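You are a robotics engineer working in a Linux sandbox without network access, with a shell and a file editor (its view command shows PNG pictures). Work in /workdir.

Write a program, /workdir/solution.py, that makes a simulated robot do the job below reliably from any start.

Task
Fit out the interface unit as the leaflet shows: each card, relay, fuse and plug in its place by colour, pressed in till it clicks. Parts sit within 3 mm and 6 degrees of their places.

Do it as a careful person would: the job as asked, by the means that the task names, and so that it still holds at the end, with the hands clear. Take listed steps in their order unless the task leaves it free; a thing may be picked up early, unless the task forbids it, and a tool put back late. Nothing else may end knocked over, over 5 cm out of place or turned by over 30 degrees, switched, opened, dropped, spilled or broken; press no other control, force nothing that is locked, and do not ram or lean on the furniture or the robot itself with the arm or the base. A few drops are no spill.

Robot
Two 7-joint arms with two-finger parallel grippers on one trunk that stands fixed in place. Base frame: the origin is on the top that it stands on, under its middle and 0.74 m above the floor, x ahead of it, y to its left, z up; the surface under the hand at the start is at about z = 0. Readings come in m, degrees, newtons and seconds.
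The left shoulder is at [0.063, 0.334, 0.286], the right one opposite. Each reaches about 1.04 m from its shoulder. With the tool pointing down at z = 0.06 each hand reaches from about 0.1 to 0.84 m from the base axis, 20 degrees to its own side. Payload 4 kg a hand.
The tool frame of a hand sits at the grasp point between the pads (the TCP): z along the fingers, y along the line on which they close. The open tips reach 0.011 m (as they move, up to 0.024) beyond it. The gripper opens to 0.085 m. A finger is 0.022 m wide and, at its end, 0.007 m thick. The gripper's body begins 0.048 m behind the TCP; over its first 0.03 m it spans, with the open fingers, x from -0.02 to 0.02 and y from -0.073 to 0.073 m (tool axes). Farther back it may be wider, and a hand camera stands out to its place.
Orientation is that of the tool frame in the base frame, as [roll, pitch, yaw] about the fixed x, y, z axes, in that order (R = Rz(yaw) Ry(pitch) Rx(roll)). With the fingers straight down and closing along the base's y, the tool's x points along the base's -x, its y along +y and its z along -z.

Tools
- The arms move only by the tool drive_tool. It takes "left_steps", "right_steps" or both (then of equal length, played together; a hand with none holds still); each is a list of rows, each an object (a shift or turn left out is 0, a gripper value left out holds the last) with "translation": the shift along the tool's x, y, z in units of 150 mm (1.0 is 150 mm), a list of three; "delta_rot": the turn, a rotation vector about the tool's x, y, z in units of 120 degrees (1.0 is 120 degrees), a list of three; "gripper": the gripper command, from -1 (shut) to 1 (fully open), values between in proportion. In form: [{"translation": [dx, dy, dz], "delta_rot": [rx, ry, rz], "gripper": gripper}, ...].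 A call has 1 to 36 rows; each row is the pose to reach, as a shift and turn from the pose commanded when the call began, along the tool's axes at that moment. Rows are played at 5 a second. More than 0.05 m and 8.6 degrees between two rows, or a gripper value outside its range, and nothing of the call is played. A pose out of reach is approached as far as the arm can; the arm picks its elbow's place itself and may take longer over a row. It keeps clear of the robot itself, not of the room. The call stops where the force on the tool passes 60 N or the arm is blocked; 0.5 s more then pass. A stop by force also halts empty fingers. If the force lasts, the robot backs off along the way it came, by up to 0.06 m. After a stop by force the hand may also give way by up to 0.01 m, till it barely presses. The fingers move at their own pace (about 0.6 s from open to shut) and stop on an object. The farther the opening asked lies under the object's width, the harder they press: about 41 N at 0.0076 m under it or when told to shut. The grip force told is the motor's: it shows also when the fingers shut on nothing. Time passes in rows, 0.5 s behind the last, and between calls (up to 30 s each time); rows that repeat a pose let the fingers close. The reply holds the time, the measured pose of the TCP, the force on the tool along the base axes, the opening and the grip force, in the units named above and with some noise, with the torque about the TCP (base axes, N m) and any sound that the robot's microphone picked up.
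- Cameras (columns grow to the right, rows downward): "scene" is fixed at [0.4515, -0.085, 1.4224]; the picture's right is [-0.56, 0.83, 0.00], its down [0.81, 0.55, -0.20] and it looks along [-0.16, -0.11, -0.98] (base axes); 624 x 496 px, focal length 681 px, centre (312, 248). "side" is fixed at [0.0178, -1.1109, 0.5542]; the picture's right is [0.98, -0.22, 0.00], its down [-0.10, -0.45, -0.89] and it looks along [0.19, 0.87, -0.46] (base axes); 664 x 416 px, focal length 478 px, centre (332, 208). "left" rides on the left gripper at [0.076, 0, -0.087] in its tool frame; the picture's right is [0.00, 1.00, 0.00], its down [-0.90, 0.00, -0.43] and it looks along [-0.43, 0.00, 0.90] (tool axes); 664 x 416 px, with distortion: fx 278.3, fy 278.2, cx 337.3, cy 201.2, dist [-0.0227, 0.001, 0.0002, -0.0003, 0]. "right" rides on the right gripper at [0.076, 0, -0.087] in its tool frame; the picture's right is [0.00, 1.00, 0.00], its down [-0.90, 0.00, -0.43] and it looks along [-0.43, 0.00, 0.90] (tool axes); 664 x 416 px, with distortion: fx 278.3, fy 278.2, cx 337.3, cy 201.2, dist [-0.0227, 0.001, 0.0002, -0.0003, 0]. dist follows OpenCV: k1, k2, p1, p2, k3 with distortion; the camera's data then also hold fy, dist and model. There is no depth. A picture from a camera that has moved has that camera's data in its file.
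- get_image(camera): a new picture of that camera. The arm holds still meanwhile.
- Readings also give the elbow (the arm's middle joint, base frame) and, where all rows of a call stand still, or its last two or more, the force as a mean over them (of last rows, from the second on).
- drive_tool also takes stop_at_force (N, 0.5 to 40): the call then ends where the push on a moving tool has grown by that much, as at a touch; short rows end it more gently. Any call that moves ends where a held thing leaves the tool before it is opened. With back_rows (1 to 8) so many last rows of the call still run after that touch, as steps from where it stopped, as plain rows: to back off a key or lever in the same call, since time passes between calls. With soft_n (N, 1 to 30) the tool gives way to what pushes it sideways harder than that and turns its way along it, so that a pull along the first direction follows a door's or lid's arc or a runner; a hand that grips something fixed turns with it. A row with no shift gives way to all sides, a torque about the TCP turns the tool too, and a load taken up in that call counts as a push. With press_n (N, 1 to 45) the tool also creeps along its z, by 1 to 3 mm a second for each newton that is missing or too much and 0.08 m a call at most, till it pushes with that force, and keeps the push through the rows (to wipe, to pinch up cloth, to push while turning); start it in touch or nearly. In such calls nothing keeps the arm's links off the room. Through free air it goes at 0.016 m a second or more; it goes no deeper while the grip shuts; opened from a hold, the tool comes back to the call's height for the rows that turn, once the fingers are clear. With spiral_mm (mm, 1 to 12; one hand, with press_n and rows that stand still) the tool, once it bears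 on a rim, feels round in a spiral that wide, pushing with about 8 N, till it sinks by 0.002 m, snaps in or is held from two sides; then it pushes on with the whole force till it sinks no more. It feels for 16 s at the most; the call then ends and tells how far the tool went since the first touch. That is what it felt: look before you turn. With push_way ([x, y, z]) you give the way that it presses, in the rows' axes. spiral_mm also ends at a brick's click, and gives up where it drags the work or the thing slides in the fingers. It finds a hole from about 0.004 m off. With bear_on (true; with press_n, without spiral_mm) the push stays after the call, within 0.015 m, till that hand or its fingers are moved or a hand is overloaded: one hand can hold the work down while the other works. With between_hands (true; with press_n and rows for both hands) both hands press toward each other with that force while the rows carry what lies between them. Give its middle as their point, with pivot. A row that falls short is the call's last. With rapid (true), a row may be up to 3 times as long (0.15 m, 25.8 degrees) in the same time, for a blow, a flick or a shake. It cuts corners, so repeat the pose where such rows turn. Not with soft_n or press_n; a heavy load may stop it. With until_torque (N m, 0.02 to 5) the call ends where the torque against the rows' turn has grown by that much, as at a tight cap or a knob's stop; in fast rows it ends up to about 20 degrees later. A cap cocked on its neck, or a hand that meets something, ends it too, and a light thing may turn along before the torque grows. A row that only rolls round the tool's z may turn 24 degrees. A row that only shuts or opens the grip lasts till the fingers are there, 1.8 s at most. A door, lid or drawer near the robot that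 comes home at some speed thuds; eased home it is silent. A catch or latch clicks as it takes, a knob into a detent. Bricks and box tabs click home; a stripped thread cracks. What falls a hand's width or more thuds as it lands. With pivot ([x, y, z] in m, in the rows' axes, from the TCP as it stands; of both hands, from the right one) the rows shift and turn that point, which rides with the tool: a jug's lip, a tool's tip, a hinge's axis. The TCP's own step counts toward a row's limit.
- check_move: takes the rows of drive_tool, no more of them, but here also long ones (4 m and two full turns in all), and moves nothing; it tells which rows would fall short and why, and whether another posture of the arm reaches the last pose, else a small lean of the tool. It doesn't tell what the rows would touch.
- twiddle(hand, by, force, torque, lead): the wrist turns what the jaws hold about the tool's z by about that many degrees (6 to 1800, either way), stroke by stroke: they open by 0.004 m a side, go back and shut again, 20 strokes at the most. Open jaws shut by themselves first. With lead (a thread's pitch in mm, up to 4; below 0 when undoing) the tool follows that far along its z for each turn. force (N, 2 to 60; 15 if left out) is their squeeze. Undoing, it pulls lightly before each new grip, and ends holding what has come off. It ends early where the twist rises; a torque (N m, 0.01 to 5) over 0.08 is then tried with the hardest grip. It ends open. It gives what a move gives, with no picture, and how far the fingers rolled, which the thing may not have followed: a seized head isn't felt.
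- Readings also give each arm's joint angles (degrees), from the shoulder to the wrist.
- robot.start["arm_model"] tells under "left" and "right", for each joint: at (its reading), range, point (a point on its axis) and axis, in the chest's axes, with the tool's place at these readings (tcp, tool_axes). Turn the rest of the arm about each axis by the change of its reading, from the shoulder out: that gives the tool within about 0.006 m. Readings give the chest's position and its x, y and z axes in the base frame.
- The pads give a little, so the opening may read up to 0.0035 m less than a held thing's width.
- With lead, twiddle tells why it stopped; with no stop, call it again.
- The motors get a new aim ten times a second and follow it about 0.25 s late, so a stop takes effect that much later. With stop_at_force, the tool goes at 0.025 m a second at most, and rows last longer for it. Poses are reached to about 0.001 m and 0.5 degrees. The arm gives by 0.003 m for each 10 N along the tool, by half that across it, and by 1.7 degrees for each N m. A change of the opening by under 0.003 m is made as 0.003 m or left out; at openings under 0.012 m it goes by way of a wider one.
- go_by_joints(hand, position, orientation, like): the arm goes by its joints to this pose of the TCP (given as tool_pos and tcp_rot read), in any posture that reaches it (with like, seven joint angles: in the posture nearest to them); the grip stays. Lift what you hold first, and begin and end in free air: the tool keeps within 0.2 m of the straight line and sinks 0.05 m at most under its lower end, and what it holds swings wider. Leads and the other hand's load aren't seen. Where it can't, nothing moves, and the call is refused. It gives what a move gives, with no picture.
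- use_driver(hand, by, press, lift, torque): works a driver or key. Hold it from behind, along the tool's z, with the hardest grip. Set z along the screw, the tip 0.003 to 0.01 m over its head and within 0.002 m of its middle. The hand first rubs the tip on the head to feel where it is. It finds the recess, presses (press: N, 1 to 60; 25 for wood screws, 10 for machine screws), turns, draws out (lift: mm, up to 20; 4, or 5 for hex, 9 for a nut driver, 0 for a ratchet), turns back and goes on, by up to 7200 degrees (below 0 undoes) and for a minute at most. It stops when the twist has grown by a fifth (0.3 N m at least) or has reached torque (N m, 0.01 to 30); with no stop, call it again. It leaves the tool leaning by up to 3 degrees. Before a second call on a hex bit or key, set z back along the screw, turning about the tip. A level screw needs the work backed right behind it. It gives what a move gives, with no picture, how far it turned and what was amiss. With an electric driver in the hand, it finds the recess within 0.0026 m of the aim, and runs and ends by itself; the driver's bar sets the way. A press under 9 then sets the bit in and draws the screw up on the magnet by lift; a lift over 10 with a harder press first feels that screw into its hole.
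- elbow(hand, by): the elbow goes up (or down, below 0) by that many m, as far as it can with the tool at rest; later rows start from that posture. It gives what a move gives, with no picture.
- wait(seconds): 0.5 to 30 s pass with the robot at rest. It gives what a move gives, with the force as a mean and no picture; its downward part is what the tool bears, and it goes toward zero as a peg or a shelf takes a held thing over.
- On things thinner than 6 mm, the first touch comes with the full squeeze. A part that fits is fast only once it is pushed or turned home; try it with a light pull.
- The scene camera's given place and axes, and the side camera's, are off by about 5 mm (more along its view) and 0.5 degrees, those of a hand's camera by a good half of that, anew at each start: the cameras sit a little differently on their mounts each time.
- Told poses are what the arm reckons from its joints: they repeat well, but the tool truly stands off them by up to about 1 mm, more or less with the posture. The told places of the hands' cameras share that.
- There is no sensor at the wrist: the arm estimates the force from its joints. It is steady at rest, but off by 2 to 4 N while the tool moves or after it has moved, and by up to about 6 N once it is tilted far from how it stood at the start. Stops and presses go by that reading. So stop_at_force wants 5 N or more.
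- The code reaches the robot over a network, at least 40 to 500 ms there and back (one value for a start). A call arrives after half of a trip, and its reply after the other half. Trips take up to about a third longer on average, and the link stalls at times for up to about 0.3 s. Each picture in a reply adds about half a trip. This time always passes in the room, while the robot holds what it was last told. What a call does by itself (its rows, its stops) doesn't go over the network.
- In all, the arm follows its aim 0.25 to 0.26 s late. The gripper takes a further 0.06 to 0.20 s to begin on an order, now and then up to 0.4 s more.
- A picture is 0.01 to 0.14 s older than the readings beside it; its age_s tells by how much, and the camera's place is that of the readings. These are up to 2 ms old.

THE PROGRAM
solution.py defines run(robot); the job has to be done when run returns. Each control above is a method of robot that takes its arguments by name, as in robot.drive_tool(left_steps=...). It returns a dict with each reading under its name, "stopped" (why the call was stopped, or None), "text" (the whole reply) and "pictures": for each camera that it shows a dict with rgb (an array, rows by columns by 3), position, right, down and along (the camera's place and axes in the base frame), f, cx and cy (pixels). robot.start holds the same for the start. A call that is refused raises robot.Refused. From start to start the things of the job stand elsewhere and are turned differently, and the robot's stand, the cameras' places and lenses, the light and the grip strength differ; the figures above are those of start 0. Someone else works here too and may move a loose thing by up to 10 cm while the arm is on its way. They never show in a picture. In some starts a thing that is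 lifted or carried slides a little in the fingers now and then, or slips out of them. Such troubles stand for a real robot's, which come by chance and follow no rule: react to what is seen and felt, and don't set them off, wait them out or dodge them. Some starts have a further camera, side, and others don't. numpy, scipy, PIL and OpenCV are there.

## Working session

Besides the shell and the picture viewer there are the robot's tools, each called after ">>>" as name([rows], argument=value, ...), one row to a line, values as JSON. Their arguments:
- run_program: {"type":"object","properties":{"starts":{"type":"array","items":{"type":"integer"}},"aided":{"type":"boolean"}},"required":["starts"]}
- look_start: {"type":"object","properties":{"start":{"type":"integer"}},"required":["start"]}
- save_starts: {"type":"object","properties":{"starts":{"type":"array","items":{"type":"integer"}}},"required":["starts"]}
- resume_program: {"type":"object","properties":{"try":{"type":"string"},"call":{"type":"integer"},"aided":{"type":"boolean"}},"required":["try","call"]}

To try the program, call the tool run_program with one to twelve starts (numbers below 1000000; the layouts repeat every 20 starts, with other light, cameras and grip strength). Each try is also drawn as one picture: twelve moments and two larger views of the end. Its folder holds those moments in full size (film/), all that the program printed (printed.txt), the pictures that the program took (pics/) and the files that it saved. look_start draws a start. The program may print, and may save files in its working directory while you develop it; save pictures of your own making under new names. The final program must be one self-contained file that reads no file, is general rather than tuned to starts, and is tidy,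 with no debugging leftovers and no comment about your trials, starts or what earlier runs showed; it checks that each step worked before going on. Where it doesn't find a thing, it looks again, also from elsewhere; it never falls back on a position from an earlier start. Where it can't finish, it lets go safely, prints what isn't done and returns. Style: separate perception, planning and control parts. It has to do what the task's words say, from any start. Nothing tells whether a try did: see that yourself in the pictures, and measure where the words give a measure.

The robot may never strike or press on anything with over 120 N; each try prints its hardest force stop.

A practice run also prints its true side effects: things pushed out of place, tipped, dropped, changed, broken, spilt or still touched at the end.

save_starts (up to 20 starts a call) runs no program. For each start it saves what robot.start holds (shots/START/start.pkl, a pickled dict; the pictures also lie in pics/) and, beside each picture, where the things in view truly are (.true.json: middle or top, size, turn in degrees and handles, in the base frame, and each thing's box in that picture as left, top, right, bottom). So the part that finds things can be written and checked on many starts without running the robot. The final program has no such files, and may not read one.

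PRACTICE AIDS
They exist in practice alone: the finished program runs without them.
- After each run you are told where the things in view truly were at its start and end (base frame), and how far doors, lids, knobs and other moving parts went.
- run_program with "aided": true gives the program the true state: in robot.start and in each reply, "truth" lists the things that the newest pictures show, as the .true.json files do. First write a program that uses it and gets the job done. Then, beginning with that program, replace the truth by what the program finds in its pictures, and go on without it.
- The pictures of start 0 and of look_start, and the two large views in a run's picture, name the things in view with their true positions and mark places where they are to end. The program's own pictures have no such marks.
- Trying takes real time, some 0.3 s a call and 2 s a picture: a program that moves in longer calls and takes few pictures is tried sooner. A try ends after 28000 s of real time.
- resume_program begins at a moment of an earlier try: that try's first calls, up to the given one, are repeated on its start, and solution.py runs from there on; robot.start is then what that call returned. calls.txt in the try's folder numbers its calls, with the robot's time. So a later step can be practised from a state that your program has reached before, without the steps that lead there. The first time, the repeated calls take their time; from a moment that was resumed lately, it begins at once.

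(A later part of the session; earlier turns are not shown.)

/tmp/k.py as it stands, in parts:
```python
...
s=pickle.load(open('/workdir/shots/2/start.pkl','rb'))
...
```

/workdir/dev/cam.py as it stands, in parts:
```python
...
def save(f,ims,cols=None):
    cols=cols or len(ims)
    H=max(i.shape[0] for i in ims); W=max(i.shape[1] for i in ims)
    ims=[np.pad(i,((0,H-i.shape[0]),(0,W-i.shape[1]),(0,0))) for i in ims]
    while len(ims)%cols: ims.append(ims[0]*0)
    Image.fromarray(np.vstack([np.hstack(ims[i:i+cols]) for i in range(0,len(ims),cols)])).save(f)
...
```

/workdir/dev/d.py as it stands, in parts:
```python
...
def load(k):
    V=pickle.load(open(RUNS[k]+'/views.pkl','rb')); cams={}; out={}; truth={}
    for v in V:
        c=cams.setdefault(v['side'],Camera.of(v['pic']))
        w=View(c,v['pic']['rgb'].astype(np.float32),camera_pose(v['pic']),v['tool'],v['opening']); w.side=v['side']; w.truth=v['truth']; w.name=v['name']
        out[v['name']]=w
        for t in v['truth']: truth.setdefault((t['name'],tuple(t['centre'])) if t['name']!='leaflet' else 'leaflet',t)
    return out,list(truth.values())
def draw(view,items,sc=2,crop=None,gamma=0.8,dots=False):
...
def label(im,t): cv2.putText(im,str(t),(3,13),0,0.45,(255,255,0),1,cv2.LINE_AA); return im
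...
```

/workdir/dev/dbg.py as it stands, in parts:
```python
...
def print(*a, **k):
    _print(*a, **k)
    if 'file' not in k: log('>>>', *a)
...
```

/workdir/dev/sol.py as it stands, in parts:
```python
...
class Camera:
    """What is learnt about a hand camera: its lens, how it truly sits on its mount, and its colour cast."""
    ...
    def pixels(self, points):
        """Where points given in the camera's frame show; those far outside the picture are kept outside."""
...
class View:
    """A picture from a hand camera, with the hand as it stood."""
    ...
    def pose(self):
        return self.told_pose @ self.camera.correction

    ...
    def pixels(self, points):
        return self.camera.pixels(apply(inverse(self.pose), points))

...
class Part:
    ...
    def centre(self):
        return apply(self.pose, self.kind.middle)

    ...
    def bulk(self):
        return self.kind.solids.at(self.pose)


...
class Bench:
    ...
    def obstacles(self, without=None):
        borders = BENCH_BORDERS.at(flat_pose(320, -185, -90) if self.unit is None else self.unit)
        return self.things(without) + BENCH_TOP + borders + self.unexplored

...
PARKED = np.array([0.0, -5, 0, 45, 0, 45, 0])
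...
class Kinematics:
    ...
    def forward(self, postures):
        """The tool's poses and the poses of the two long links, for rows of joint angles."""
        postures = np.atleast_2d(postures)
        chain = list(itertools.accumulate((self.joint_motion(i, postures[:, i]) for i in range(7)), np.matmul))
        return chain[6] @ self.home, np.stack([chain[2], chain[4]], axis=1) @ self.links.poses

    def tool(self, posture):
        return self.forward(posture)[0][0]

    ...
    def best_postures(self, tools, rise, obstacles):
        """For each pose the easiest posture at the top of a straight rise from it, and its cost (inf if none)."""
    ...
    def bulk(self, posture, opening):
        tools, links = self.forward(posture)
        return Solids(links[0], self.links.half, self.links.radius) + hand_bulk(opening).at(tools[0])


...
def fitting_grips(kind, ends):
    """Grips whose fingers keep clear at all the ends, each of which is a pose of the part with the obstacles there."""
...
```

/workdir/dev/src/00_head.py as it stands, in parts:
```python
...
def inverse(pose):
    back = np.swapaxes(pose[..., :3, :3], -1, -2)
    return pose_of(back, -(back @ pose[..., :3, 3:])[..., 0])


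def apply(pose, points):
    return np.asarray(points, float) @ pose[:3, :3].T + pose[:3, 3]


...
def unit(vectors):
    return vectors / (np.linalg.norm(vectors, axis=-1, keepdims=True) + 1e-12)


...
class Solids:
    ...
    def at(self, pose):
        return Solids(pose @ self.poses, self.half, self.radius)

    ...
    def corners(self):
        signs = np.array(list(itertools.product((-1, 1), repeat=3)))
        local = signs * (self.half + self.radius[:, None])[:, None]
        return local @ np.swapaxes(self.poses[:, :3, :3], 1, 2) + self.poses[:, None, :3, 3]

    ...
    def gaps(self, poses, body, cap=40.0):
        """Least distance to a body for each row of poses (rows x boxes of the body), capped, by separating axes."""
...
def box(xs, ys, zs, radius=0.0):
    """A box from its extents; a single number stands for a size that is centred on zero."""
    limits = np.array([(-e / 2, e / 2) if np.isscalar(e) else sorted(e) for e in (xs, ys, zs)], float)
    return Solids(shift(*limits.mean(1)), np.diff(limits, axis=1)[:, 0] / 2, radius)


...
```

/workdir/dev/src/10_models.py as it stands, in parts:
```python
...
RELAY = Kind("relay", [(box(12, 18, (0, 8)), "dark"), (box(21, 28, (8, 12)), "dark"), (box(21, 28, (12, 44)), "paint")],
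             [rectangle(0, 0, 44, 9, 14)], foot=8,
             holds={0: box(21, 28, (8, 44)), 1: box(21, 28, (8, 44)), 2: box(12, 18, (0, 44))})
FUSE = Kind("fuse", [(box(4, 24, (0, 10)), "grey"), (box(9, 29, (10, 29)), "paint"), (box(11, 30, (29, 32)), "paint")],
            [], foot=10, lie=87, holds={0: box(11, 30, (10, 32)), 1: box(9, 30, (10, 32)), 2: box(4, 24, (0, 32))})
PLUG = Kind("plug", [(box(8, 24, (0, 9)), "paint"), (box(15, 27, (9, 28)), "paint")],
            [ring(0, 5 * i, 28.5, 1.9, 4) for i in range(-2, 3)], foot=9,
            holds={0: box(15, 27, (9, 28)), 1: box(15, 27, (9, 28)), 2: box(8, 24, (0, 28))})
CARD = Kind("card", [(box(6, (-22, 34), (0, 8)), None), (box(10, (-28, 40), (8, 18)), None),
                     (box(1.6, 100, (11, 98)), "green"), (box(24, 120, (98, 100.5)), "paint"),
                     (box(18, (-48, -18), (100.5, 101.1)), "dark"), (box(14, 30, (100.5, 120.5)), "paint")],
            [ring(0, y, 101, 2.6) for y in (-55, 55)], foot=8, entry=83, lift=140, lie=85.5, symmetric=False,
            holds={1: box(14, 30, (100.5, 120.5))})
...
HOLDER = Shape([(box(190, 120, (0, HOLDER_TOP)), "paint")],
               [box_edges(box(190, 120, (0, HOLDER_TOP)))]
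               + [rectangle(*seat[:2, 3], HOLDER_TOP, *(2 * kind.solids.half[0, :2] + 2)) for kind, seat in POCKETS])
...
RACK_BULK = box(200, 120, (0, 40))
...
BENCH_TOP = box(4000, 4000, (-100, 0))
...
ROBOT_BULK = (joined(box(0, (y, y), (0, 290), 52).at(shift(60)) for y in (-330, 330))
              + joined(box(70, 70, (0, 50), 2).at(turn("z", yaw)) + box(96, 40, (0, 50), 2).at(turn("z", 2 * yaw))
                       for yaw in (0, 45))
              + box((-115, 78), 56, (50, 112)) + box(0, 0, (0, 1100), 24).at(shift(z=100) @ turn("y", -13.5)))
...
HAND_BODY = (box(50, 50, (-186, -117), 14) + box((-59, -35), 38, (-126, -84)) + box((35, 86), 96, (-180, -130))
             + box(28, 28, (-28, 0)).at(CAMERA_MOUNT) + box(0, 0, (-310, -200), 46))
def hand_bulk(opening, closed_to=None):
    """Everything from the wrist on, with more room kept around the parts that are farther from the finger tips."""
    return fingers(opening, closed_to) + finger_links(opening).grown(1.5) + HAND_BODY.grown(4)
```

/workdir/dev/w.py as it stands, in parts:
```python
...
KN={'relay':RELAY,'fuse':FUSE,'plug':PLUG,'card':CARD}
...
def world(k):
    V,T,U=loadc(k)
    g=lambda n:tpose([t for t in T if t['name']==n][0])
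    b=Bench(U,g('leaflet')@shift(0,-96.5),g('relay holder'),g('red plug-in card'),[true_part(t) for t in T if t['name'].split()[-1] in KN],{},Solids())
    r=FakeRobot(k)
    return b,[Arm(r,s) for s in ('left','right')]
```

```bash
cd /workdir; cat dev/src/20_view.py dev/src/21_colour.py dev/src/22_fit.py; cat dev/w.py dev/t.py dev/d.py
```

```text
# ======================================================================================================================
# Perception: pictures
# ======================================================================================================================


def camera_pose(picture):
    axes = np.array([picture["right"], picture["down"], picture["along"]], float).T
    return pose_of(Rotation.from_matrix(axes).as_matrix(), 1000 * np.array(picture["position"], float))


@dataclass(eq=False)
class Camera:
    """What is learnt about a hand camera: its lens, how it truly sits on its mount, and its colour cast."""
    focal: np.ndarray
    centre: np.ndarray
    distortion: np.ndarray
    size: np.ndarray
    correction: np.ndarray = field(default_factory=lambda: np.eye(4))
    gains: np.ndarray = field(default_factory=lambda: np.ones(3))

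    @classmethod
    def of(cls, picture):
        return cls(np.array([picture["f"], picture.get("fy", picture["f"])]),
                   np.array([picture["cx"], picture["cy"]]) - 0.5, np.array(picture.get("dist", np.zeros(5))),
                   np.array(picture["rgb"].shape[1::-1]))

    def pixels(self, points):
        """Where points given in the camera's frame show; those far outside the picture are kept outside."""
        x, y = np.moveaxis(np.clip(points[..., :2] / np.maximum(points[..., 2:], 1e-3), -2, 2), -1, 0)
        k1, k2, p1, p2, k3 = self.distortion
        r2 = x * x + y * y
        stretch = 1 + r2 * (k1 + r2 * (k2 + r2 * k3))
        return self.centre + self.focal * np.stack([x * stretch + 2 * p1 * x * y + p2 * (r2 + 2 * x * x),
                                                    y * stretch + 2 * p2 * x * y + p1 * (r2 + 2 * y * y)], axis=-1)

    def frames(self, pixels, border=0):
        return ((pixels >= border) & (pixels <= self.size - 1 - border)).all(-1)


@dataclass(eq=False)
class View:
    """A picture from a hand camera, with the hand as it stood."""
    camera: Camera
    image: np.ndarray
    told_pose: np.ndarray
    tool: np.ndarray
    opening: float
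    likenesses: dict = field(default_factory=dict)

    @property
    def pose(self):
        return self.told_pose @ self.camera.correction

    @property
    def eye(self):
        return self.pose[:3, 3]

    @cached_property
    def hand(self):
        return (fingers(self.opening) + finger_links(self.opening)).at(self.tool)

    @cached_property
    def colours(self):
        """Hue, saturation and brightness of each pixel, with the colour cast and the exposure taken out."""
        smooth = cv2.GaussianBlur(self.image, (0, 0), 0.6) * self.camera.gains.astype(np.float32)
        hue, saturation, brightness = cv2.split(cv2.cvtColor(smooth, cv2.COLOR_RGB2HSV))
        return hue, saturation, brightness / np.percentile(brightness[::4, ::4], 75)

    def pixels(self, points):
        return self.camera.pixels(apply(inverse(self.pose), points))

    def sample(self, image, pixels, smooth=cv2.INTER_LINEAR):
        return cv2.remap(image, pixels.astype(np.float32), None, smooth)

    def sees(self, points, blockers=Solids(), border=3):
        """For each point, whether it is in the picture and hidden neither by the hand nor by the blockers."""
        seen = self.camera.frames(self.pixels(points), border)
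        seen[seen] = ~(self.hand.grown(1.5) + blockers).hide(self.eye, points[seen])
        return seen


# ======================================================================================================================
# Perception: colours, and searching for a shape by them
# ======================================================================================================================

BENCH_TINT = np.array([0.05, 0.0, -0.11])   # log of the bench top's red, green and blue over its green, in white light
# The hue of each paint, and the saturation from which on a pixel is clearly not the bench or something grey.
PAINTS = {"red": (2, 0.4), "orange": (27, 0.45), "yellow": (51, 0.45), "green": (134, 0.18), "teal": (183, 0.2),
          "blue": (218, 0.35), "purple": (263, 0.2), "pink": (331, 0.36), "rose": (336, 0.16)}


def balance_camera(view):
    """Takes the camera's colour cast from the commonest tint on the bench."""
    spots = np.array([(x, y, 0.0) for x in range(0, 440, 5) for y in range(-450, 450, 5)])
    samples = view.sample(view.image, view.pixels(spots[view.sees(spots, ROBOT_BULK)])[None])[0]
    logs = np.log(samples[samples.max(1) < max(250, np.percentile(samples.max(1), 20))] + 1)
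    tints = (logs - logs[:, 1:2])[logs[:, 1] > np.median(logs[:, 1]) - 0.3]
    crowds = [np.sum(np.linalg.norm(tints - tint, axis=1) < 0.04) for tint in tints[::20]]
    nearby = np.linalg.norm(tints - tints[::20][np.argmax(crowds)], axis=1) < 0.05
    view.camera.gains = np.exp(BENCH_TINT - tints[nearby].mean(0))


def likeness(view, finish):
    """For each pixel, how much it looks like the finish (or like any one of a tuple of them), from 0 to 1."""
    if finish not in view.likenesses:
        hue, saturation, brightness = view.colours
        if isinstance(finish, tuple):
            values = np.max([likeness(view, one) for one in finish], axis=0)
        elif finish == "dark":
            values = ramp(brightness, 0.65, 0.48) * ramp(saturation, 0.45, 0.3)
        elif finish == "ink":
            values = np.maximum(ramp(brightness, 0.8, 0.65), ramp(saturation, 0.2, 0.3))
        elif finish in ("grey", "white"):
            values = ramp(saturation, 0.105, 0.07) * ramp(brightness, *((0.5, 0.62) if finish == "grey" else (0.85, 1.0)))
        elif finish == "bench":
            values = ramp(np.abs(hue - 42), 25, 15) * ramp(saturation, 0.07, 0.105) * ramp(saturation, 0.3, 0.22)
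        else:
            middle, least = PAINTS[finish]
            values = ramp(np.abs((hue - middle + 180) % 360 - 180), 21, 12) * ramp(saturation, 0.7 * least, least)
        view.likenesses[finish] = values.astype(np.float32)
    return view.likenesses[finish]


def agreement(views, shape, pose, paint, blockers=Solids()):
    """The share of the shape's visible surface that has the colours it should have."""
    points, normals, areas, boxes = shape.solids.at(pose).surface()
    matching = total = 0.0
    for view in views:
        weights = areas * ramp((unit(view.eye - points) * normals).sum(1), 0.2, 1)
        weights[weights > 0] *= view.sees(points[weights > 0], blockers + shape.solids.at(pose))
        for i, finish in enumerate(shape.finishes):
            if finish:
                values = view.sample(likeness(view, paint if finish == "paint" else finish), view.pixels(points)[None])[0]
                matching, total = matching + values @ (weights * (boxes == i)), total + weights @ (boxes == i)
    return matching / (total + 1.0)


def silhouette(solids, eye, level, origin, cell, size):
    """The boxes as the eye sees them on a level plane: for each cell the index of the nearest box, or -1."""
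    corners = solids.corners()
    cells = (eye + (corners - eye) * (level - eye[2]) / (corners[..., 2:] - eye[2]))[..., :2] - origin
    image = np.zeros((size, size), np.uint8)
    order = np.lexsort((-np.linalg.norm(solids.poses[:, :3, 3] - eye, axis=1), corners[..., 2].max(1).round()))
    for i in order:
        cv2.fillConvexPoly(image, cv2.convexHull((cells[i] * 16 / cell).astype(np.int32)), int(i) + 1, shift=4)
    return image.astype(int) - 1


def search(views, shape, poses, radius, level, cell, blockers=Solids(), paint=None):
    """Slides a shape over the views, as they show a level plane, up to the radius from each of the poses.

    Returns the best match for each pose, best first, with the area (square mm) whose colours speak for it less the
    area that speaks against it.
    """
    finishes = [paint if finish == "paint" else finish for finish in shape.finishes]
    corners = np.concatenate([shape.solids.at(pose).corners().reshape(-1, 3) for pose in poses])
    centre = (corners.min(0) + corners.max(0))[:2] / 2
    half = int(1.2 * np.abs(corners[:, :2] - centre).max() / cell) + 6
    slack = np.ceil(np.broadcast_to(radius, 2) / cell).astype(int)
    axes = [centre[i] + cell * np.arange(-half - slack[i], half + slack[i] + 1) for i in range(2)]
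    spots = np.stack([*np.meshgrid(*axes), np.full((len(axes[1]), len(axes[0])), level)], axis=-1)
    scores = np.zeros((len(poses), 2 * slack[1] + 1, 2 * slack[0] + 1), np.float32)
    for view in views:
        seen = view.sees(spots.reshape(-1, 3), blockers).reshape(spots.shape[:2]).astype(np.float32)
        pixels = view.pixels(spots)
        maps = {finish: view.sample(likeness(view, finish), pixels) * seen for finish in set(finishes) - {None}}
        for score, pose in zip(scores, poses):
            drawn = silhouette(shape.solids.at(pose), view.eye, level, centre - half * cell, cell, 2 * half + 1)
            for finish, values in maps.items():
                mask = np.array([own == finish for own in finishes] + [False], np.float32)[drawn]
                score += cv2.matchTemplate(2 * values - seen, mask, cv2.TM_CCORR)
            if paint:
                covered = (drawn >= 0).astype(np.float32)
                rim = cv2.dilate(covered, np.ones((9, 9))) - covered
                score -= cv2.matchTemplate(maps[paint], rim, cv2.TM_CCORR)
    offsets = [(np.unravel_index(score.argmax(), score.shape)[::-1] - slack) * cell for score in scores]
    return sorted(((score.max() * cell ** 2 / len(views), shift(*offset) @ pose)
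                   for score, offset, pose in zip(scores, offsets, poses)), key=lambda match: -match[0])


def search_widely(views, shape, pose, radius, swivel, level, **options):
    """A wide search for a large shape, and finer ones from there, where the shape's perspective is right."""
    pose = search(views, shape, swivelled(pose, np.arange(-swivel, swivel + 1, 5)), radius, level, 5, **options)[0][1]
    pose = search(views, shape, swivelled(pose, np.arange(-8, 9, 2)), 50, level, 3, **options)[0][1]
    return search(views, shape, swivelled(pose, np.arange(-2, 2.1, 0.5)), 6, level, 2, **options)[0][1]


# ======================================================================================================================
# Perception: fitting a model to the edges in pictures
# ======================================================================================================================

MOUNT_SPREAD = np.array([2, 2, 2, 0.2, 0.2, 0.2])


@dataclass
class Fit:
    """A fitted pose, with three shares that tell how far to trust it."""
    pose: np.ndarray
    seen: float = 0.0        # of the model's edges, those in view
    support: float = 0.0     # of the edges in view, those that showed
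    agreement: float = 0.0   # of the surface in view, what has the right colour

    @property
    def merit(self):
        return self.support * self.agreement


def edge_samples(view, shape, pose, blockers):
    """Points along the edges that should show in the view, their normals in the picture, and their share of all."""
    ends = apply(pose, shape.edges)
    spans = np.diff(view.pixels(ends), axis=1)[:, 0]
    counts = np.clip(np.linalg.norm(spans, axis=1) / 3, 0, 40).round().astype(int)
    edge = np.repeat(np.arange(len(ends)), counts)
    along = (np.arange(len(edge)) - (np.cumsum(counts) - counts)[edge] + 0.75) / (counts[edge] + 0.5)
    points = ends[edge, 0] + (ends[edge, 1] - ends[edge, 0]) * along[:, None]
    facing = ~shape.solids.at(pose).hide(view.eye, points)
    points, edge = points[facing], edge[facing]
    seen = view.sees(points, blockers, 6)
    return points[seen], unit(spans[edge[seen]]) @ [[0, 1], [-1, 0]], seen.sum() / max(len(seen), 1)


def nearest_edges(view, pixels, normals, reach):
    """How far along its normal each pixel is from an edge in the picture, and how distinct that edge is (0 to 1)."""
    steps = np.arange(-reach - 1, reach + 1.01, 0.5)
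    lines = pixels[:, None] + normals[:, None] * steps[:, None]
    tangents = (normals @ [[0, 1], [-1, 0]])[:, None]
    profiles = np.mean([view.sample(view.image, lines + side * tangents, cv2.INTER_CUBIC) for side in (-1, 0, 1)], 0)
    slopes = np.linalg.norm(profiles[:, 2:] - profiles[:, :-2], axis=-1) / np.sqrt(3)
    before, here, after, steps = slopes[:, :-2], slopes[:, 1:-1], slopes[:, 2:], steps[2:-2]
    merits = ((here >= before) & (here > after) & (here > 2.5)) * np.sqrt(here) * np.exp(-1.4 * (steps / reach) ** 2)
    best = np.arange(len(pixels)), merits.argmax(1)
    offsets = steps[best[1]] + 0.25 * (before - after)[best] / np.minimum((before - 2 * here + after)[best], -1e-6)
    return offsets, ramp(here[best], 2, 10) * (merits[best] > 0)


def fit_edges(views, shape, pose, frame, spread, paint=None, blockers=Solids(), reaches=(4, 2.5, 1.5)):
    """Moves a shape, along and about the axes of the frame by about the spread, until its edges lie on those seen."""
    spread = np.asarray(spread, float)
    free = np.flatnonzero(spread)
    state, result = np.zeros(6), Fit(pose)

    def place(values):
        return frame @ twist(values) @ inverse(frame) @ pose

    for reach in reaches:
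        current, targets, shares = place(state), [], []
        for view in views:
            points, normals, share = edge_samples(view, shape, current, blockers)
            shares.append(share)
            if len(points):
                offsets, weights = nearest_edges(view, view.pixels(points), normals, reach)
                goals = (view.pixels(points) * normals).sum(1) + offsets
                targets.append((view, apply(inverse(current), points), normals, goals, weights))
        if not targets:
            break

        def errors(values):
            moved = place(values)
            return np.concatenate([(view.pixels(apply(moved, points)) * normals).sum(1) - goals
                                   for view, points, normals, goals, _ in targets])

        start, weights = errors(state), np.concatenate([target[-1] for target in targets])
        slopes = np.array([errors(state + 0.01 * np.eye(6)[i]) - start for i in free]).T / 0.01
        prior, step = np.diag(spread[free] ** -2.0), np.zeros(len(free))
        for scale in reach * np.array([0.8, 0.6, 0.4, 0.3, 0.3, 0.3]):
            weighted = slopes.T * weights / (1 + ((start + slopes @ step) / scale) ** 2) ** 2
            step = np.linalg.solve(weighted @ slopes + prior, -weighted @ start - prior @ state[free])
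        state[free] += step
        support = np.mean(weights * np.exp(-((start + slopes @ step) / 0.7) ** 2))
        result = Fit(place(state), max(shares), support)
    result.agreement = agreement(views, shape, result.pose, paint, blockers)
    return result


def fit_upright(views, shape, pose, slide, swivel, rise=0.0, lean=0.0, **options):
    """Fits a shape that rests on something level: it may slide and swivel by about so much, and perhaps rise and lean."""
    return fit_edges(views, shape, pose, shift(*pose[:3, 3]), (slide, slide, rise, lean, lean, swivel), **options)


def calibrate(views, fits):
    """Corrects the mount of the views' camera so that its fits of the unit agree on one level pose, and returns that."""
    camera, points = views[0].camera, UNIT.edges.reshape(-1, 3)
    seen = [points[view.sees(apply(fit.pose, points))] for view, fit in zip(views, fits)]
    targets = [view.pixels(apply(fit.pose, own))[::6] for view, fit, own in zip(views, fits, seen)]

    def errors(values):
        camera.correction = twist(values[3:])
        return np.concatenate([(view.pixels(apply(flat_pose(*values[:3]), own[::6])) - target).ravel()
                               for view, own, target in zip(views, seen, targets)] + [values[3:] / MOUNT_SPREAD])

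    first = fits[0].pose
    values = least_squares(errors, np.r_[first[:2, 3], heading(first), np.zeros(6)], loss="soft_l1").x
    misfit = np.sqrt(np.mean(errors(values)[:-6] ** 2))
    return flat_pose(*values[:3]), misfit


from d import *
KN={'relay':RELAY,'fuse':FUSE,'plug':PLUG,'card':CARD}
WANT=['red','white','yellow','green','blue','orange','purple','purple','orange','pink','teal','green','green']
class FakeRobot:
    def __init__(s,k):
        s.start=pickle.load(open('/workdir/shots/%d/start.pkl'%k,'rb'))
def true_part(t):
    kind=KN[t['name'].split()[-1]]; col=t['name'].split()[0]; c=np.array(t['centre'])*1000
    if t['tilt']>45:
        yaw=t['yaw']+(0 if kind is RELAY else 180)
        return Part(kind,col,flat_pose(c[0],c[1],yaw)@kind.lyings[0],True)
    return Part(kind,col,shift(z=6 if kind is CARD else 16-kind.foot)@tpose(t))
def world(k):
    V,T,U=loadc(k)
    g=lambda n:tpose([t for t in T if t['name']==n][0])
    b=Bench(U,g('leaflet')@shift(0,-96.5),g('relay holder'),g('red plug-in card'),[true_part(t) for t in T if t['name'].split()[-1] in KN],{},Solids())
    r=FakeRobot(k)
    return b,[Arm(r,s) for s in ('left','right')]
from w import *
for k in map(int,sys.argv[1:]):
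    b,arms=world(k); o=''
    for i,((kind,seat),col) in enumerate(zip(SOCKETS,WANT)):
        part=[p for p in b.parts if p.kind is kind and p.colour==col][0]
        ws={a:b.obstacles(part)+o2.kinematics.bulk(PARKED,85) for a,o2 in (arms,arms[::-1])}
        t=time.process_time()
        P=sorted(plan_direct(part,b.unit@seat,b,ws),key=lambda p:p.cost)
        if not P or P[0].cost>7.5:
            P=sorted(P+plan_staged(part,b.unit@seat,b,ws),key=lambda p:p.cost)
        if P:
            p=P[0]; o+=' %s%s%s%.1f(%.1f %d/%d)'%(kind.name[0],p.arm.side[0].upper(),'*' if p.staged else '',p.cost,p.grip.cost,tilts(part.pose@p.grip.pose),tilts(p.target@p.grip.pose))
        else: o+=' %s NONE'%part
        if time.process_time()-t>3: o+='[%ds]'%(time.process_time()-t)
        b.parts.remove(part); part.pose=b.unit@seat; b.fitted[i]=part
    print(k,o)
import sys,pickle,glob,numpy as np,cv2,time
sys.path.insert(0,'/workdir/dev')
import subprocess; subprocess.run([sys.executable,'/workdir/dev/build.py'],stdout=subprocess.DEVNULL)
from sol import *
import sol
from cam import save
np.set_printoptions(suppress=True,linewidth=200,precision=2)
RUNS={}
for f in ['runs/009_start0']+sorted(glob.glob('/workdir/runs/010_*'))+sorted(glob.glob('/workdir/runs/011_*')):
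    s=int(f.split('start')[-1])
    if s not in (25,26,30): RUNS[s%20]=f if f[0]=='/' else '/workdir/'+f
def load(k):
    V=pickle.load(open(RUNS[k]+'/views.pkl','rb')); cams={}; out={}; truth={}
    for v in V:
        c=cams.setdefault(v['side'],Camera.of(v['pic']))
        w=View(c,v['pic']['rgb'].astype(np.float32),camera_pose(v['pic']),v['tool'],v['opening']); w.side=v['side']; w.truth=v['truth']; w.name=v['name']
        out[v['name']]=w
        for t in v['truth']: truth.setdefault((t['name'],tuple(t['centre'])) if t['name']!='leaflet' else 'leaflet',t)
    return out,list(truth.values())
def draw(view,items,sc=2,crop=None,gamma=0.8,dots=False):
    im=cv2.resize((255*(np.clip(view.image,0,255)/255)**gamma).astype(np.uint8),None,fx=sc,fy=sc,interpolation=cv2.INTER_CUBIC)
    allp=[]
    for shape,pose,*col in items:
        col=col[0] if col else (255,0,0)
        E=apply(pose,shape.edges.reshape(-1,3)).reshape(-1,2,3)
        P=np.concatenate([np.linspace(a,b,int(np.linalg.norm(view.pixels(a)-view.pixels(b)).clip(0,600)*sc/5)+2) for a,b in E])
        P=P[view.sees(P,shape.solids.at(pose))]
        uv=(view.pixels(P)+0.5)*sc-0.5; allp.append(uv)
        for p in uv: cv2.circle(im,(int(p[0]*16),int(p[1]*16)),9,col,-1,cv2.LINE_AA,4)
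    if crop:
        uv=np.concatenate(allp)
        if len(uv):
            c=(uv.min(0)+uv.max(0))/2; x0=int(np.clip(c[0]-crop/2,0,im.shape[1]-crop)); y0=int(np.clip(c[1]-crop/2,0,im.shape[0]-crop)); im=im[y0:y0+crop,x0:x0+crop]
        else: im=im[:crop,:crop]
    return np.ascontiguousarray(im)
def label(im,t): cv2.putText(im,str(t),(3,13),0,0.45,(255,255,0),1,cv2.LINE_AA); return im
def tpose(t): return flat_pose(t['centre'][0]*1000,t['centre'][1]*1000,t['yaw'])
def loadc(k):
    V,T=load(k); C=pickle.load(open('/workdir/dev/cal.pkl','rb'))[k]
    for n,s in (('mid','R'),('left','L')): V[n].camera.correction,V[n].camera.gains=C[s][1:]
    return V,T,C['R'][0]
def yawpose(t,z=0): return shift(z=z)@tpose(t)
```

```bash
cd /workdir; ls runs/014_start2 runs/014_start2/film; ls shots; ls shots/17 shots/17/pics 2>/dev/null | head -30
```

```text
runs/014_start2:
calls.txt
film
film.png
keep.pkl
log.txt
pics
printed.txt
solution.py

runs/014_start2/film:
00_0s.png
01_49s.png
02_89s.png
03_122s.png
04_186s.png
05_281s.png
06_402s.png
07_564s.png
08_772s.png
09_914s.png
10_1091s.png
11_1223s.png
0
1
10
11
12
13
14
15
16
17
18
19
2
3
4
5
6
7
8
9
shots/17:
pics
start.pkl

shots/17/pics:
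000_left.json
000_left.png
000_left.true.json
000_right.json
000_right.png
000_right.true.json
000_scene.json
000_scene.png
000_scene.true.json
000_side.json
000_side.png
000_side.true.json
```

View /workdir/runs/014_start2/film.png

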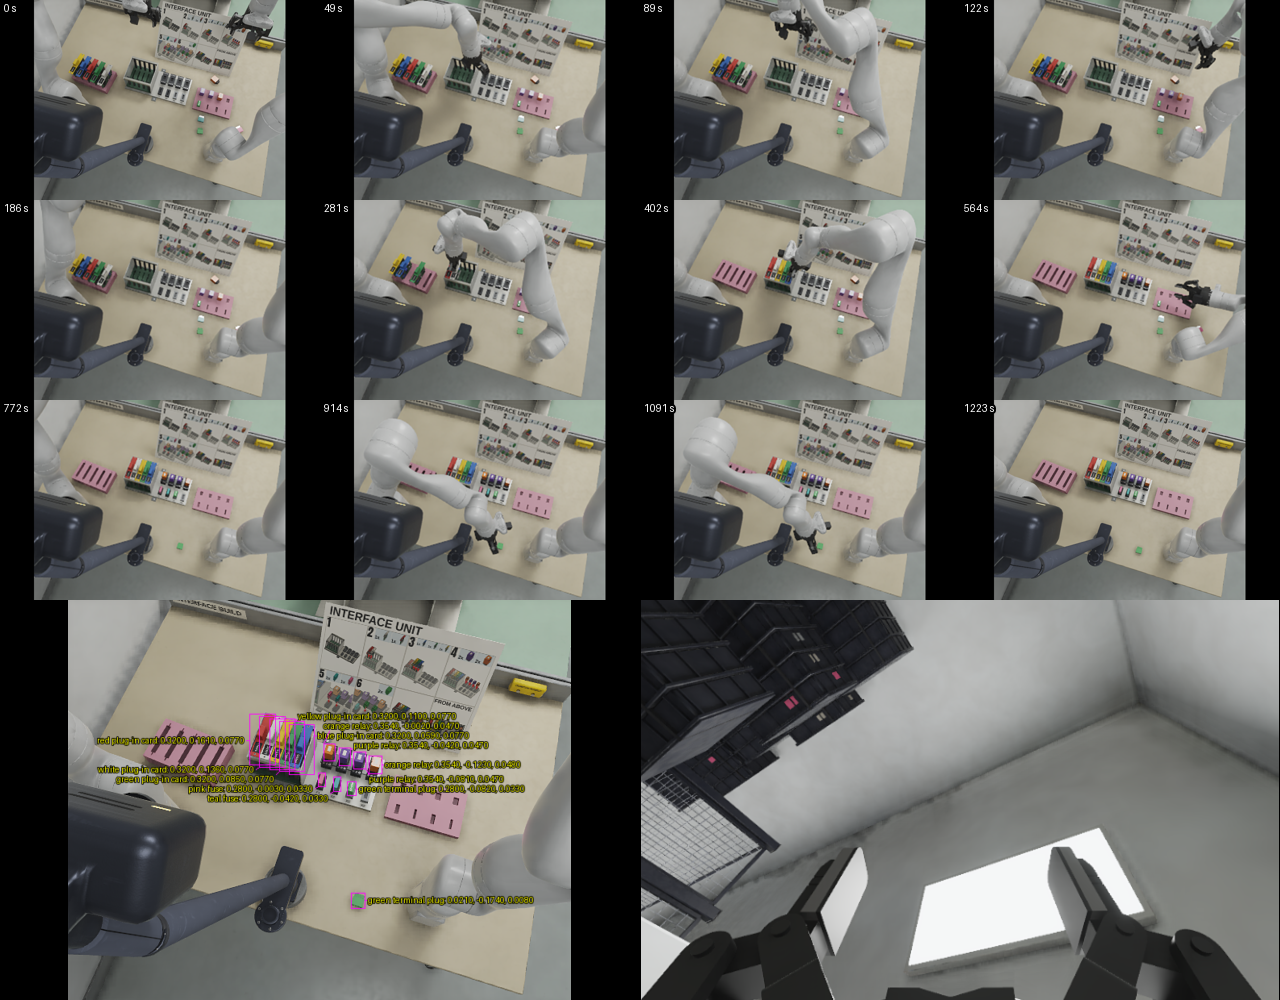

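```bash
cd /workdir; cat > dev/t2.py <<'E'
from w import *
b,arms=world(2)
L,R=arms
b.parts=[]
obs=b.obstacles()+R.kinematics.bulk(PARKED,85)
for a,g in (([82.4,39.8,-0.6,91.1,-18.5,52.4,-70.9],[137.5,63.5,33.9,76.6,19.9,71.8,-124.4]),([58.3,53.7,-40.1,76.1,14.7,65.6,148.5],[143.2,63.3,51.9,81,-2.3,64.8,74.4])):
    P=np.linspace(a,g,12); k=L.kinematics; T,Lk=k.forward(P); h=hand_bulk(37)
    print(T[:,:3,3].round().tolist())
    print(obs.gaps(T[:,None]@h.poses,h,60).round(), obs.gaps(Lk,k.links,60).round())
    for i in range(len(obs)):
        g1=obs[i:i+1].gaps(Lk[-1:],k.links,60)[0]; g2=obs[i:i+1].gaps(T[-1:,None]@h.poses,h,60)[0]
        if min(g1,g2)<30: print(i,obs.poses[i,:3,3],obs.half[i],g1,g2)
print(L.kinematics.limits, L.kinematics.shoulder)
E
python3 dev/t2.py; sed -n 275,286p runs/014_start2/calls.txt | cut -c1-250
```

```text
[[42.0, -174.0, 105.0], [38.0, -164.0, 86.0], [36.0, -155.0, 70.0], [36.0, -147.0, 58.0], [38.0, -141.0, 48.0], [40.0, -138.0, 43.0], [42.0, -138.0, 41.0], [43.0, -140.0, 44.0], [42.0, -146.0, 50.0], [38.0, -153.0, 61.0], [31.0, -163.0, 76.0], [18.0, -174.0, 95.0]]
[33 37 42 30 19 12 10 13 20 33 50 60] [ 54  42  40  38  21 -10 -42 -76 -49 -14  20  53]
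[[77.0, -197.0, 106.0], [63.0, -181.0, 70.0], [55.0, -166.0, 41.0], [50.0, -151.0, 19.0], [50.0, -140.0, 3.0], [52.0, -133.0, -5.0], [54.0, -131.0, -5.0], [56.0, -133.0, 1.0], [54.0, -140.0, 15.0], [48.0, -150.0, 36.0], [37.0, -162.0, 64.0], [19.0, -173.0, 98.0]]
[ 27  18  -5 -14 -27 -36 -37 -32 -17   4  35  60] [ 52  20  -1 -23 -23 -20 -13 -61 -57 -10  28  56]
[[-175.  175.]
 [-126.  126.]
 [-175.  175.]
 [   2.  145.]
 [-175.  175.]
 [-117.  117.]
 [-175.  175.]] [ 60.1 329.9 285.7]
275 731.6 s go_by_joints
276 733.5 s go_by_joints
277 735.2 s go_by_joints
278 735.6 s get_image
279 737.5 s drive_tool
280 739.5 s drive_tool
281 740.9 s drive_tool
282 743.0 s drive_tool
283 744.1 s drive_tool
284 748.8 s go_by_joints
285 751.7 s go_by_joints
286 755.7 s go_by_joints
```

```bash
cd /workdir; cat > dev/t2.py <<'E'
from w import *
im=np.full((900,1400,3),255,np.uint8)
px=lambda p:(int(700-p[1]),int(760-p[0]))
def poly(s,col):
    for c in s.corners(): cv2.polylines(im,[cv2.convexHull(np.array([px(p) for p in c]))],True,col,1)
poly(ROBOT_BULK,(0,0,0))
for k in range(20):
    b,arms=world(k)
    poly(box(324,148,10).at(b.unit),(150,150,150)); poly(HOLDER.solids.at(b.holder),(255,170,220)); poly(RACK_BULK.at(b.rack),(170,255,170)); poly(box(420,(0,196),10).at(b.leaflet),(220,220,120))
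    for p in b.parts:
        if p.loose:
            poly(p.bulk,{RELAY:(255,0,0),FUSE:(0,0,255),PLUG:(0,150,0)}[p.kind]); cv2.putText(im,str(k),px(p.centre),0,0.4,(0,0,0),1,cv2.LINE_AA)
    print(k,b.unit[:2,3].round(),[(p.kind.name,p.centre[:2].round().tolist()) for p in b.parts if p.loose])
save(im,'lay')
E
cat dev/cam.py | grep -n "def save" -A6; python3 dev/t2.py
```

```text
41:def save(f,ims,cols=None):
42-    cols=cols or len(ims)
43-    H=max(i.shape[0] for i in ims); W=max(i.shape[1] for i in ims)
44-    ims=[np.pad(i,((0,H-i.shape[0]),(0,W-i.shape[1]),(0,0))) for i in ims]
45-    while len(ims)%cols: ims.append(ims[0]*0)
46-    Image.fromarray(np.vstack([np.hstack(ims[i:i+cols]) for i in range(0,len(ims),cols)])).save(f)
47-def calcam(d,he):
0 [ 320. -183.] [('relay', [391.0, -653.0]), ('fuse', [146.0, -535.0]), ('plug', [203.0, -379.0]), ('plug', [202.0, -488.0])]
1 [319.  18.] [('relay', [423.0, -345.0]), ('relay', [461.0, -444.0]), ('fuse', [189.0, -397.0]), ('plug', [184.0, -266.0])]
2 [320.  19.] [('relay', [428.0, -260.0]), ('fuse', [205.0, -428.0]), ('fuse', [203.0, -238.0]), ('plug', [140.0, -247.0])]
3 [321. 219.] [('relay', [399.0, -20.0]), ('relay', [337.0, -203.0]), ('fuse', [131.0, -204.0]), ('fuse', [131.0, -17.0]), ('plug', [181.0, 101.0]), ('plug', [101.0, -95.0])]
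4 [320. 217.] [('relay', [401.0, -91.0]), ('relay', [420.0, 2.0]), ('relay', [240.0, -288.0]), ('fuse', [218.0, -157.0]), ('plug', [121.0, 88.0])]
5 [319. 118.] [('relay', [407.0, -206.0]), ('relay', [395.0, -114.0]), ('relay', [368.0, -318.0])]
6 [271. 169.] [('relay', [447.0, -215.0]), ('relay', [330.0, -73.0]), ('relay', [339.0, -273.0])]
7 [ 319. -182.] [('relay', [416.0, -400.0]), ('relay', [438.0, -568.0]), ('fuse', [201.0, -624.0])]
8 [ 319. -184.] [('relay', [336.0, -648.0]), ('fuse', [217.0, -551.0]), ('fuse', [122.0, -381.0]), ('plug', [217.0, -426.0])]
9 [320. 119.] [('relay', [434.0, -267.0]), ('relay', [406.0, -194.0]), ('relay', [378.0, -337.0]), ('fuse', [270.0, -325.0]), ('plug', [111.0, -12.0])]
10 [319. 118.] [('relay', [441.0, -154.0]), ('relay', [450.0, -262.0]), ('fuse', [108.0, -248.0]), ('fuse', [109.0, -123.0]), ('plug', [98.0, -34.0])]
11 [320. 119.] [('relay', [431.0, -127.0]), ('relay', [403.0, -189.0]), ('relay', [312.0, -348.0]), ('fuse', [96.0, -240.0]), ('fuse', [193.0, -234.0]), ('plug', [84.0, -105.0])]
12 [320.  68.] [('relay', [334.0, -293.0]), ('relay', [368.0, -159.0]), ('relay', [393.0, -258.0]), ('fuse', [168.0, -377.0])]
13 [321. 218.] [('relay', [253.0, -275.0]), ('fuse', [74.0, -164.0]), ('plug', [150.0, -81.0])]
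14 [321. 118.] [('relay', [455.0, -118.0]), ('relay', [388.0, -191.0]), ('fuse', [283.0, -368.0]), ('plug', [108.0, 4.0]), ('plug', [198.0, -96.0])]
15 [321.  19.] [('relay', [437.0, -424.0]), ('fuse', [226.0, -340.0]), ('plug', [139.0, -123.0])]
16 [ 319. -183.] [('relay', [410.0, -495.0]), ('relay', [410.0, -418.0]), ('relay', [493.0, -560.0]), ('fuse', [427.0, -599.0]), ('fuse', [89.0, -448.0])]
17 [320.  19.] [('relay', [404.0, -298.0]), ('fuse', [279.0, -378.0]), ('fuse', [145.0, -313.0]), ('plug', [132.0, -211.0])]
18 [320. 119.] [('relay', [391.0, -216.0]), ('relay', [422.0, -132.0]), ('relay', [357.0, -316.0]), ('fuse', [91.0, -228.0]), ('plug', [210.0, -77.0])]
19 [318. 217.] [('relay', [385.0, -110.0]), ('relay', [376.0, -47.0]), ('relay', [398.0, -182.0]), ('fuse', [151.0, -137.0]), ('fuse', [193.0, 19.0]), ('plug', [105.0, 12.0]), ('plug', [142.0, -46.0])]Traceback (most recent call last):
  File "/workdir/dev/t2.py", line 14, in <module>
    save(im,'lay')
    ~~~~^^^^^^^^^^
  File "/workdir/dev/cam.py", line 43, in save
    H=max(i.shape[0] for i in ims); W=max(i.shape[1] for i in ims)
  File "/workdir/dev/cam.py", line 43, in <genexpr>
    H=max(i.shape[0] for i in ims); W=max(i.shape[1] for i in ims)
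          ^^^^^^^
AttributeError: 'str' object has no attribute 'shape'
```

```bash
cd /workdir; sed -i "s/save(im,'lay')/save('view\/lay.png',[im])/" dev/t2.py; python3 dev/t2.py >/dev/null
```

```text
(no output)
```

View /workdir/view/lay.png

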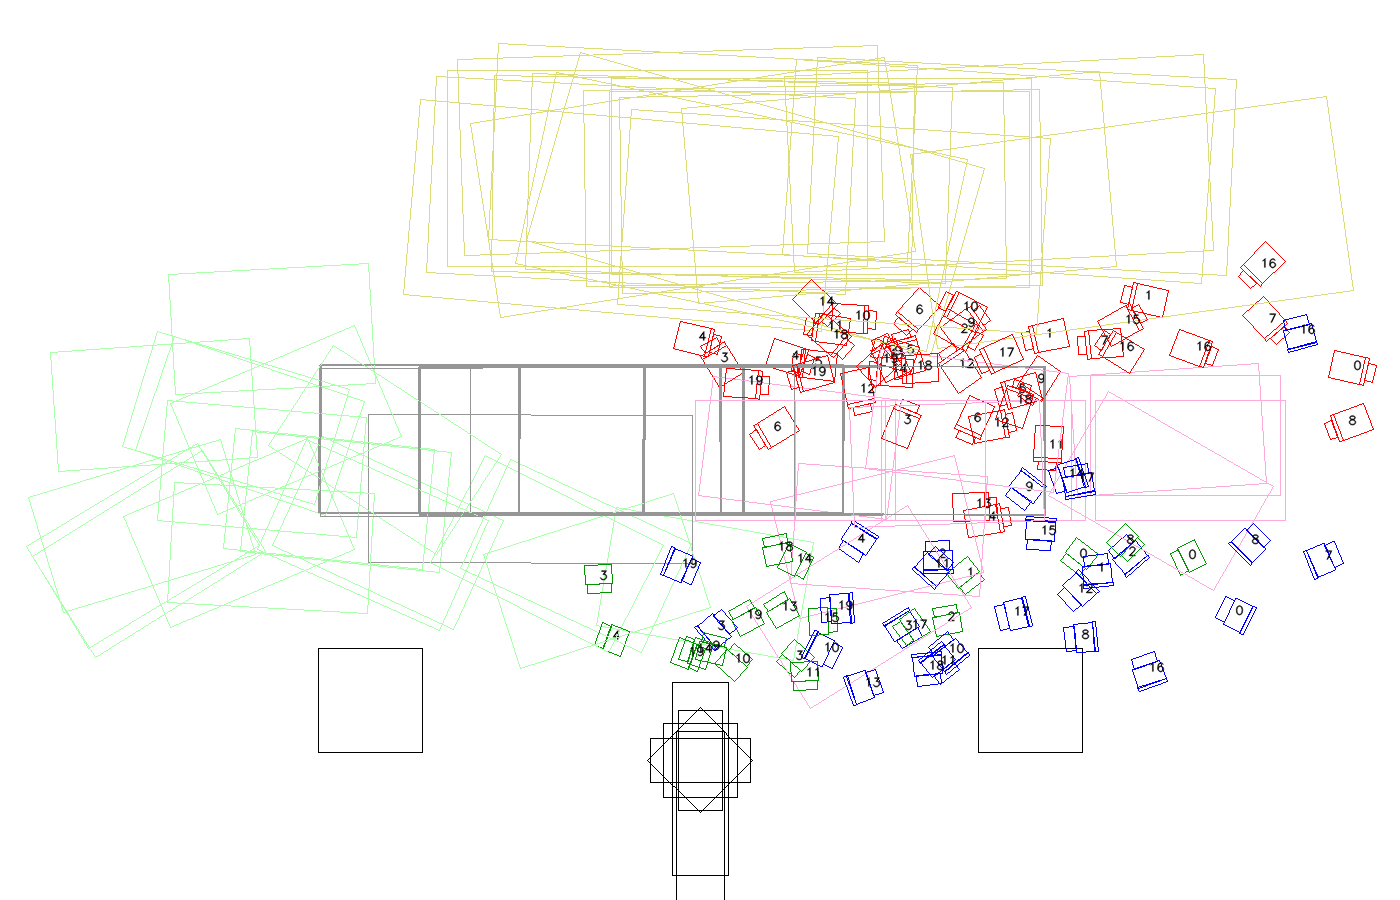

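```bash
cd /workdir; cat > dev/t2.py <<'E'
from w import *
b,arms=world(17)
part=[p for p in b.parts if p.colour=='teal'][0]
print(part.pose)
ws={a:b.obstacles(part)+o2.kinematics.bulk(PARKED,85) for a,o2 in (arms,arms[::-1])}
for rest in FUSE.lyings:
    G=fitting_grips(FUSE,[(part.pose,b.obstacles(part)),(rest,BENCH_TOP)])
    for g in G:
        T=part.pose@g.pose
        o=''
        for a in arms:
            P,c=a.kinematics.best_postures(T[None],70,ws[a]); gap=ws[a].gaps(T[None,None]@HAND_BODY.poses,HAND_BODY,50)
            o+=' %s %.1f gap %.0f'%(a.side,c[0],gap[0])
        print(g.width,'%.1f'%g.cost,T[:3,2],T[:3,0],o)
print([ (str(p),p.centre) for p in b.parts if p.loose], b.holder[:2,3])
E
python3 dev/t2.py | head -60
```

```text
[[   0.01    0.97    0.22  141.41]
 [  -0.05    0.22   -0.97 -297.43]
 [  -1.      0.      0.05    3.97]
 [   0.      0.      0.      1.  ]]
32.0 3.5 [ 0.01 -0.05 -1.  ] [0.97 0.22 0.  ]  left inf gap -24 right inf gap -24
32.0 3.5 [ 0.01 -0.05 -1.  ] [-0.97 -0.22  0.  ]  left inf gap -63 right inf gap -63
32.0 4.1 [ 0.1  -0.03 -0.99] [0.97 0.23 0.09]  left inf gap -37 right inf gap -37
32.0 4.1 [ 0.1  -0.03 -0.99] [-0.97 -0.23 -0.09]  left inf gap -68 right inf gap -68
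32.0 4.1 [-0.07 -0.07 -0.99] [ 0.97  0.22 -0.09]  left 0.9 gap -12 right inf gap -12
32.0 4.1 [-0.07 -0.07 -0.99] [-0.97 -0.22  0.09]  left 0.9 gap -52 right inf gap -52
[('orange relay', array([ 404. , -298. ,   10.5])), ('pink fuse', array([ 279.  , -378.  ,    4.81])), ('teal fuse', array([ 145.  , -313.  ,    4.81])), ('green plug', array([ 132. , -211. ,    7.5]))] [ 296. -247.]
```

```bash
cd /workdir; cat > dev/k.py <<'E'
from w import *
def keep(run):
    K=pickle.load(open(glob.glob('/workdir/runs/%s*'%run)[0]+'/keep.pkl','rb'))
    for k in K:
        k['V']=[View(Camera(**v['cam']),v['image'].astype(np.float32),v['told'],v['tool'],v['opening']) for v in k['views']]
        if 'kind' in k: k['K']=KN[k['kind']]
    return K
if __name__=='__main__':
    K=keep(sys.argv[1]); ims=[]
    for k in K:
        if k['n'] in list(map(int,sys.argv[2:])) and k.get('pose') is not None:
            v=k['V'][-1]; sc=2 if k['K'] is CARD else 5 if k['tag']!='held' else 3
            it=[(k['K'],k['pose'])]
            if k['tag']=='held': it.append((k['K'],v.tool@inverse(k['grip']),(0,0,255)))
            a=draw(v,it,sc,400); 
            uv=(v.pixels(apply(k['pose'],k['K'].middle))+.5)*sc
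            raw=draw(v,[],sc); x0=int(np.clip(uv[0]-200,0,raw.shape[1]-400)); y0=int(np.clip(uv[1]-200,0,raw.shape[0]-400))
            ims+=[label(raw[y0:y0+400,x0:x0+400].copy(),'%s %d'%(k['tag'],k['n'])),a]
    save('/workdir/view/k.png',ims,4)
E
python3 dev/k.py 014 245 278 210 190
```

```text
(no output)
```

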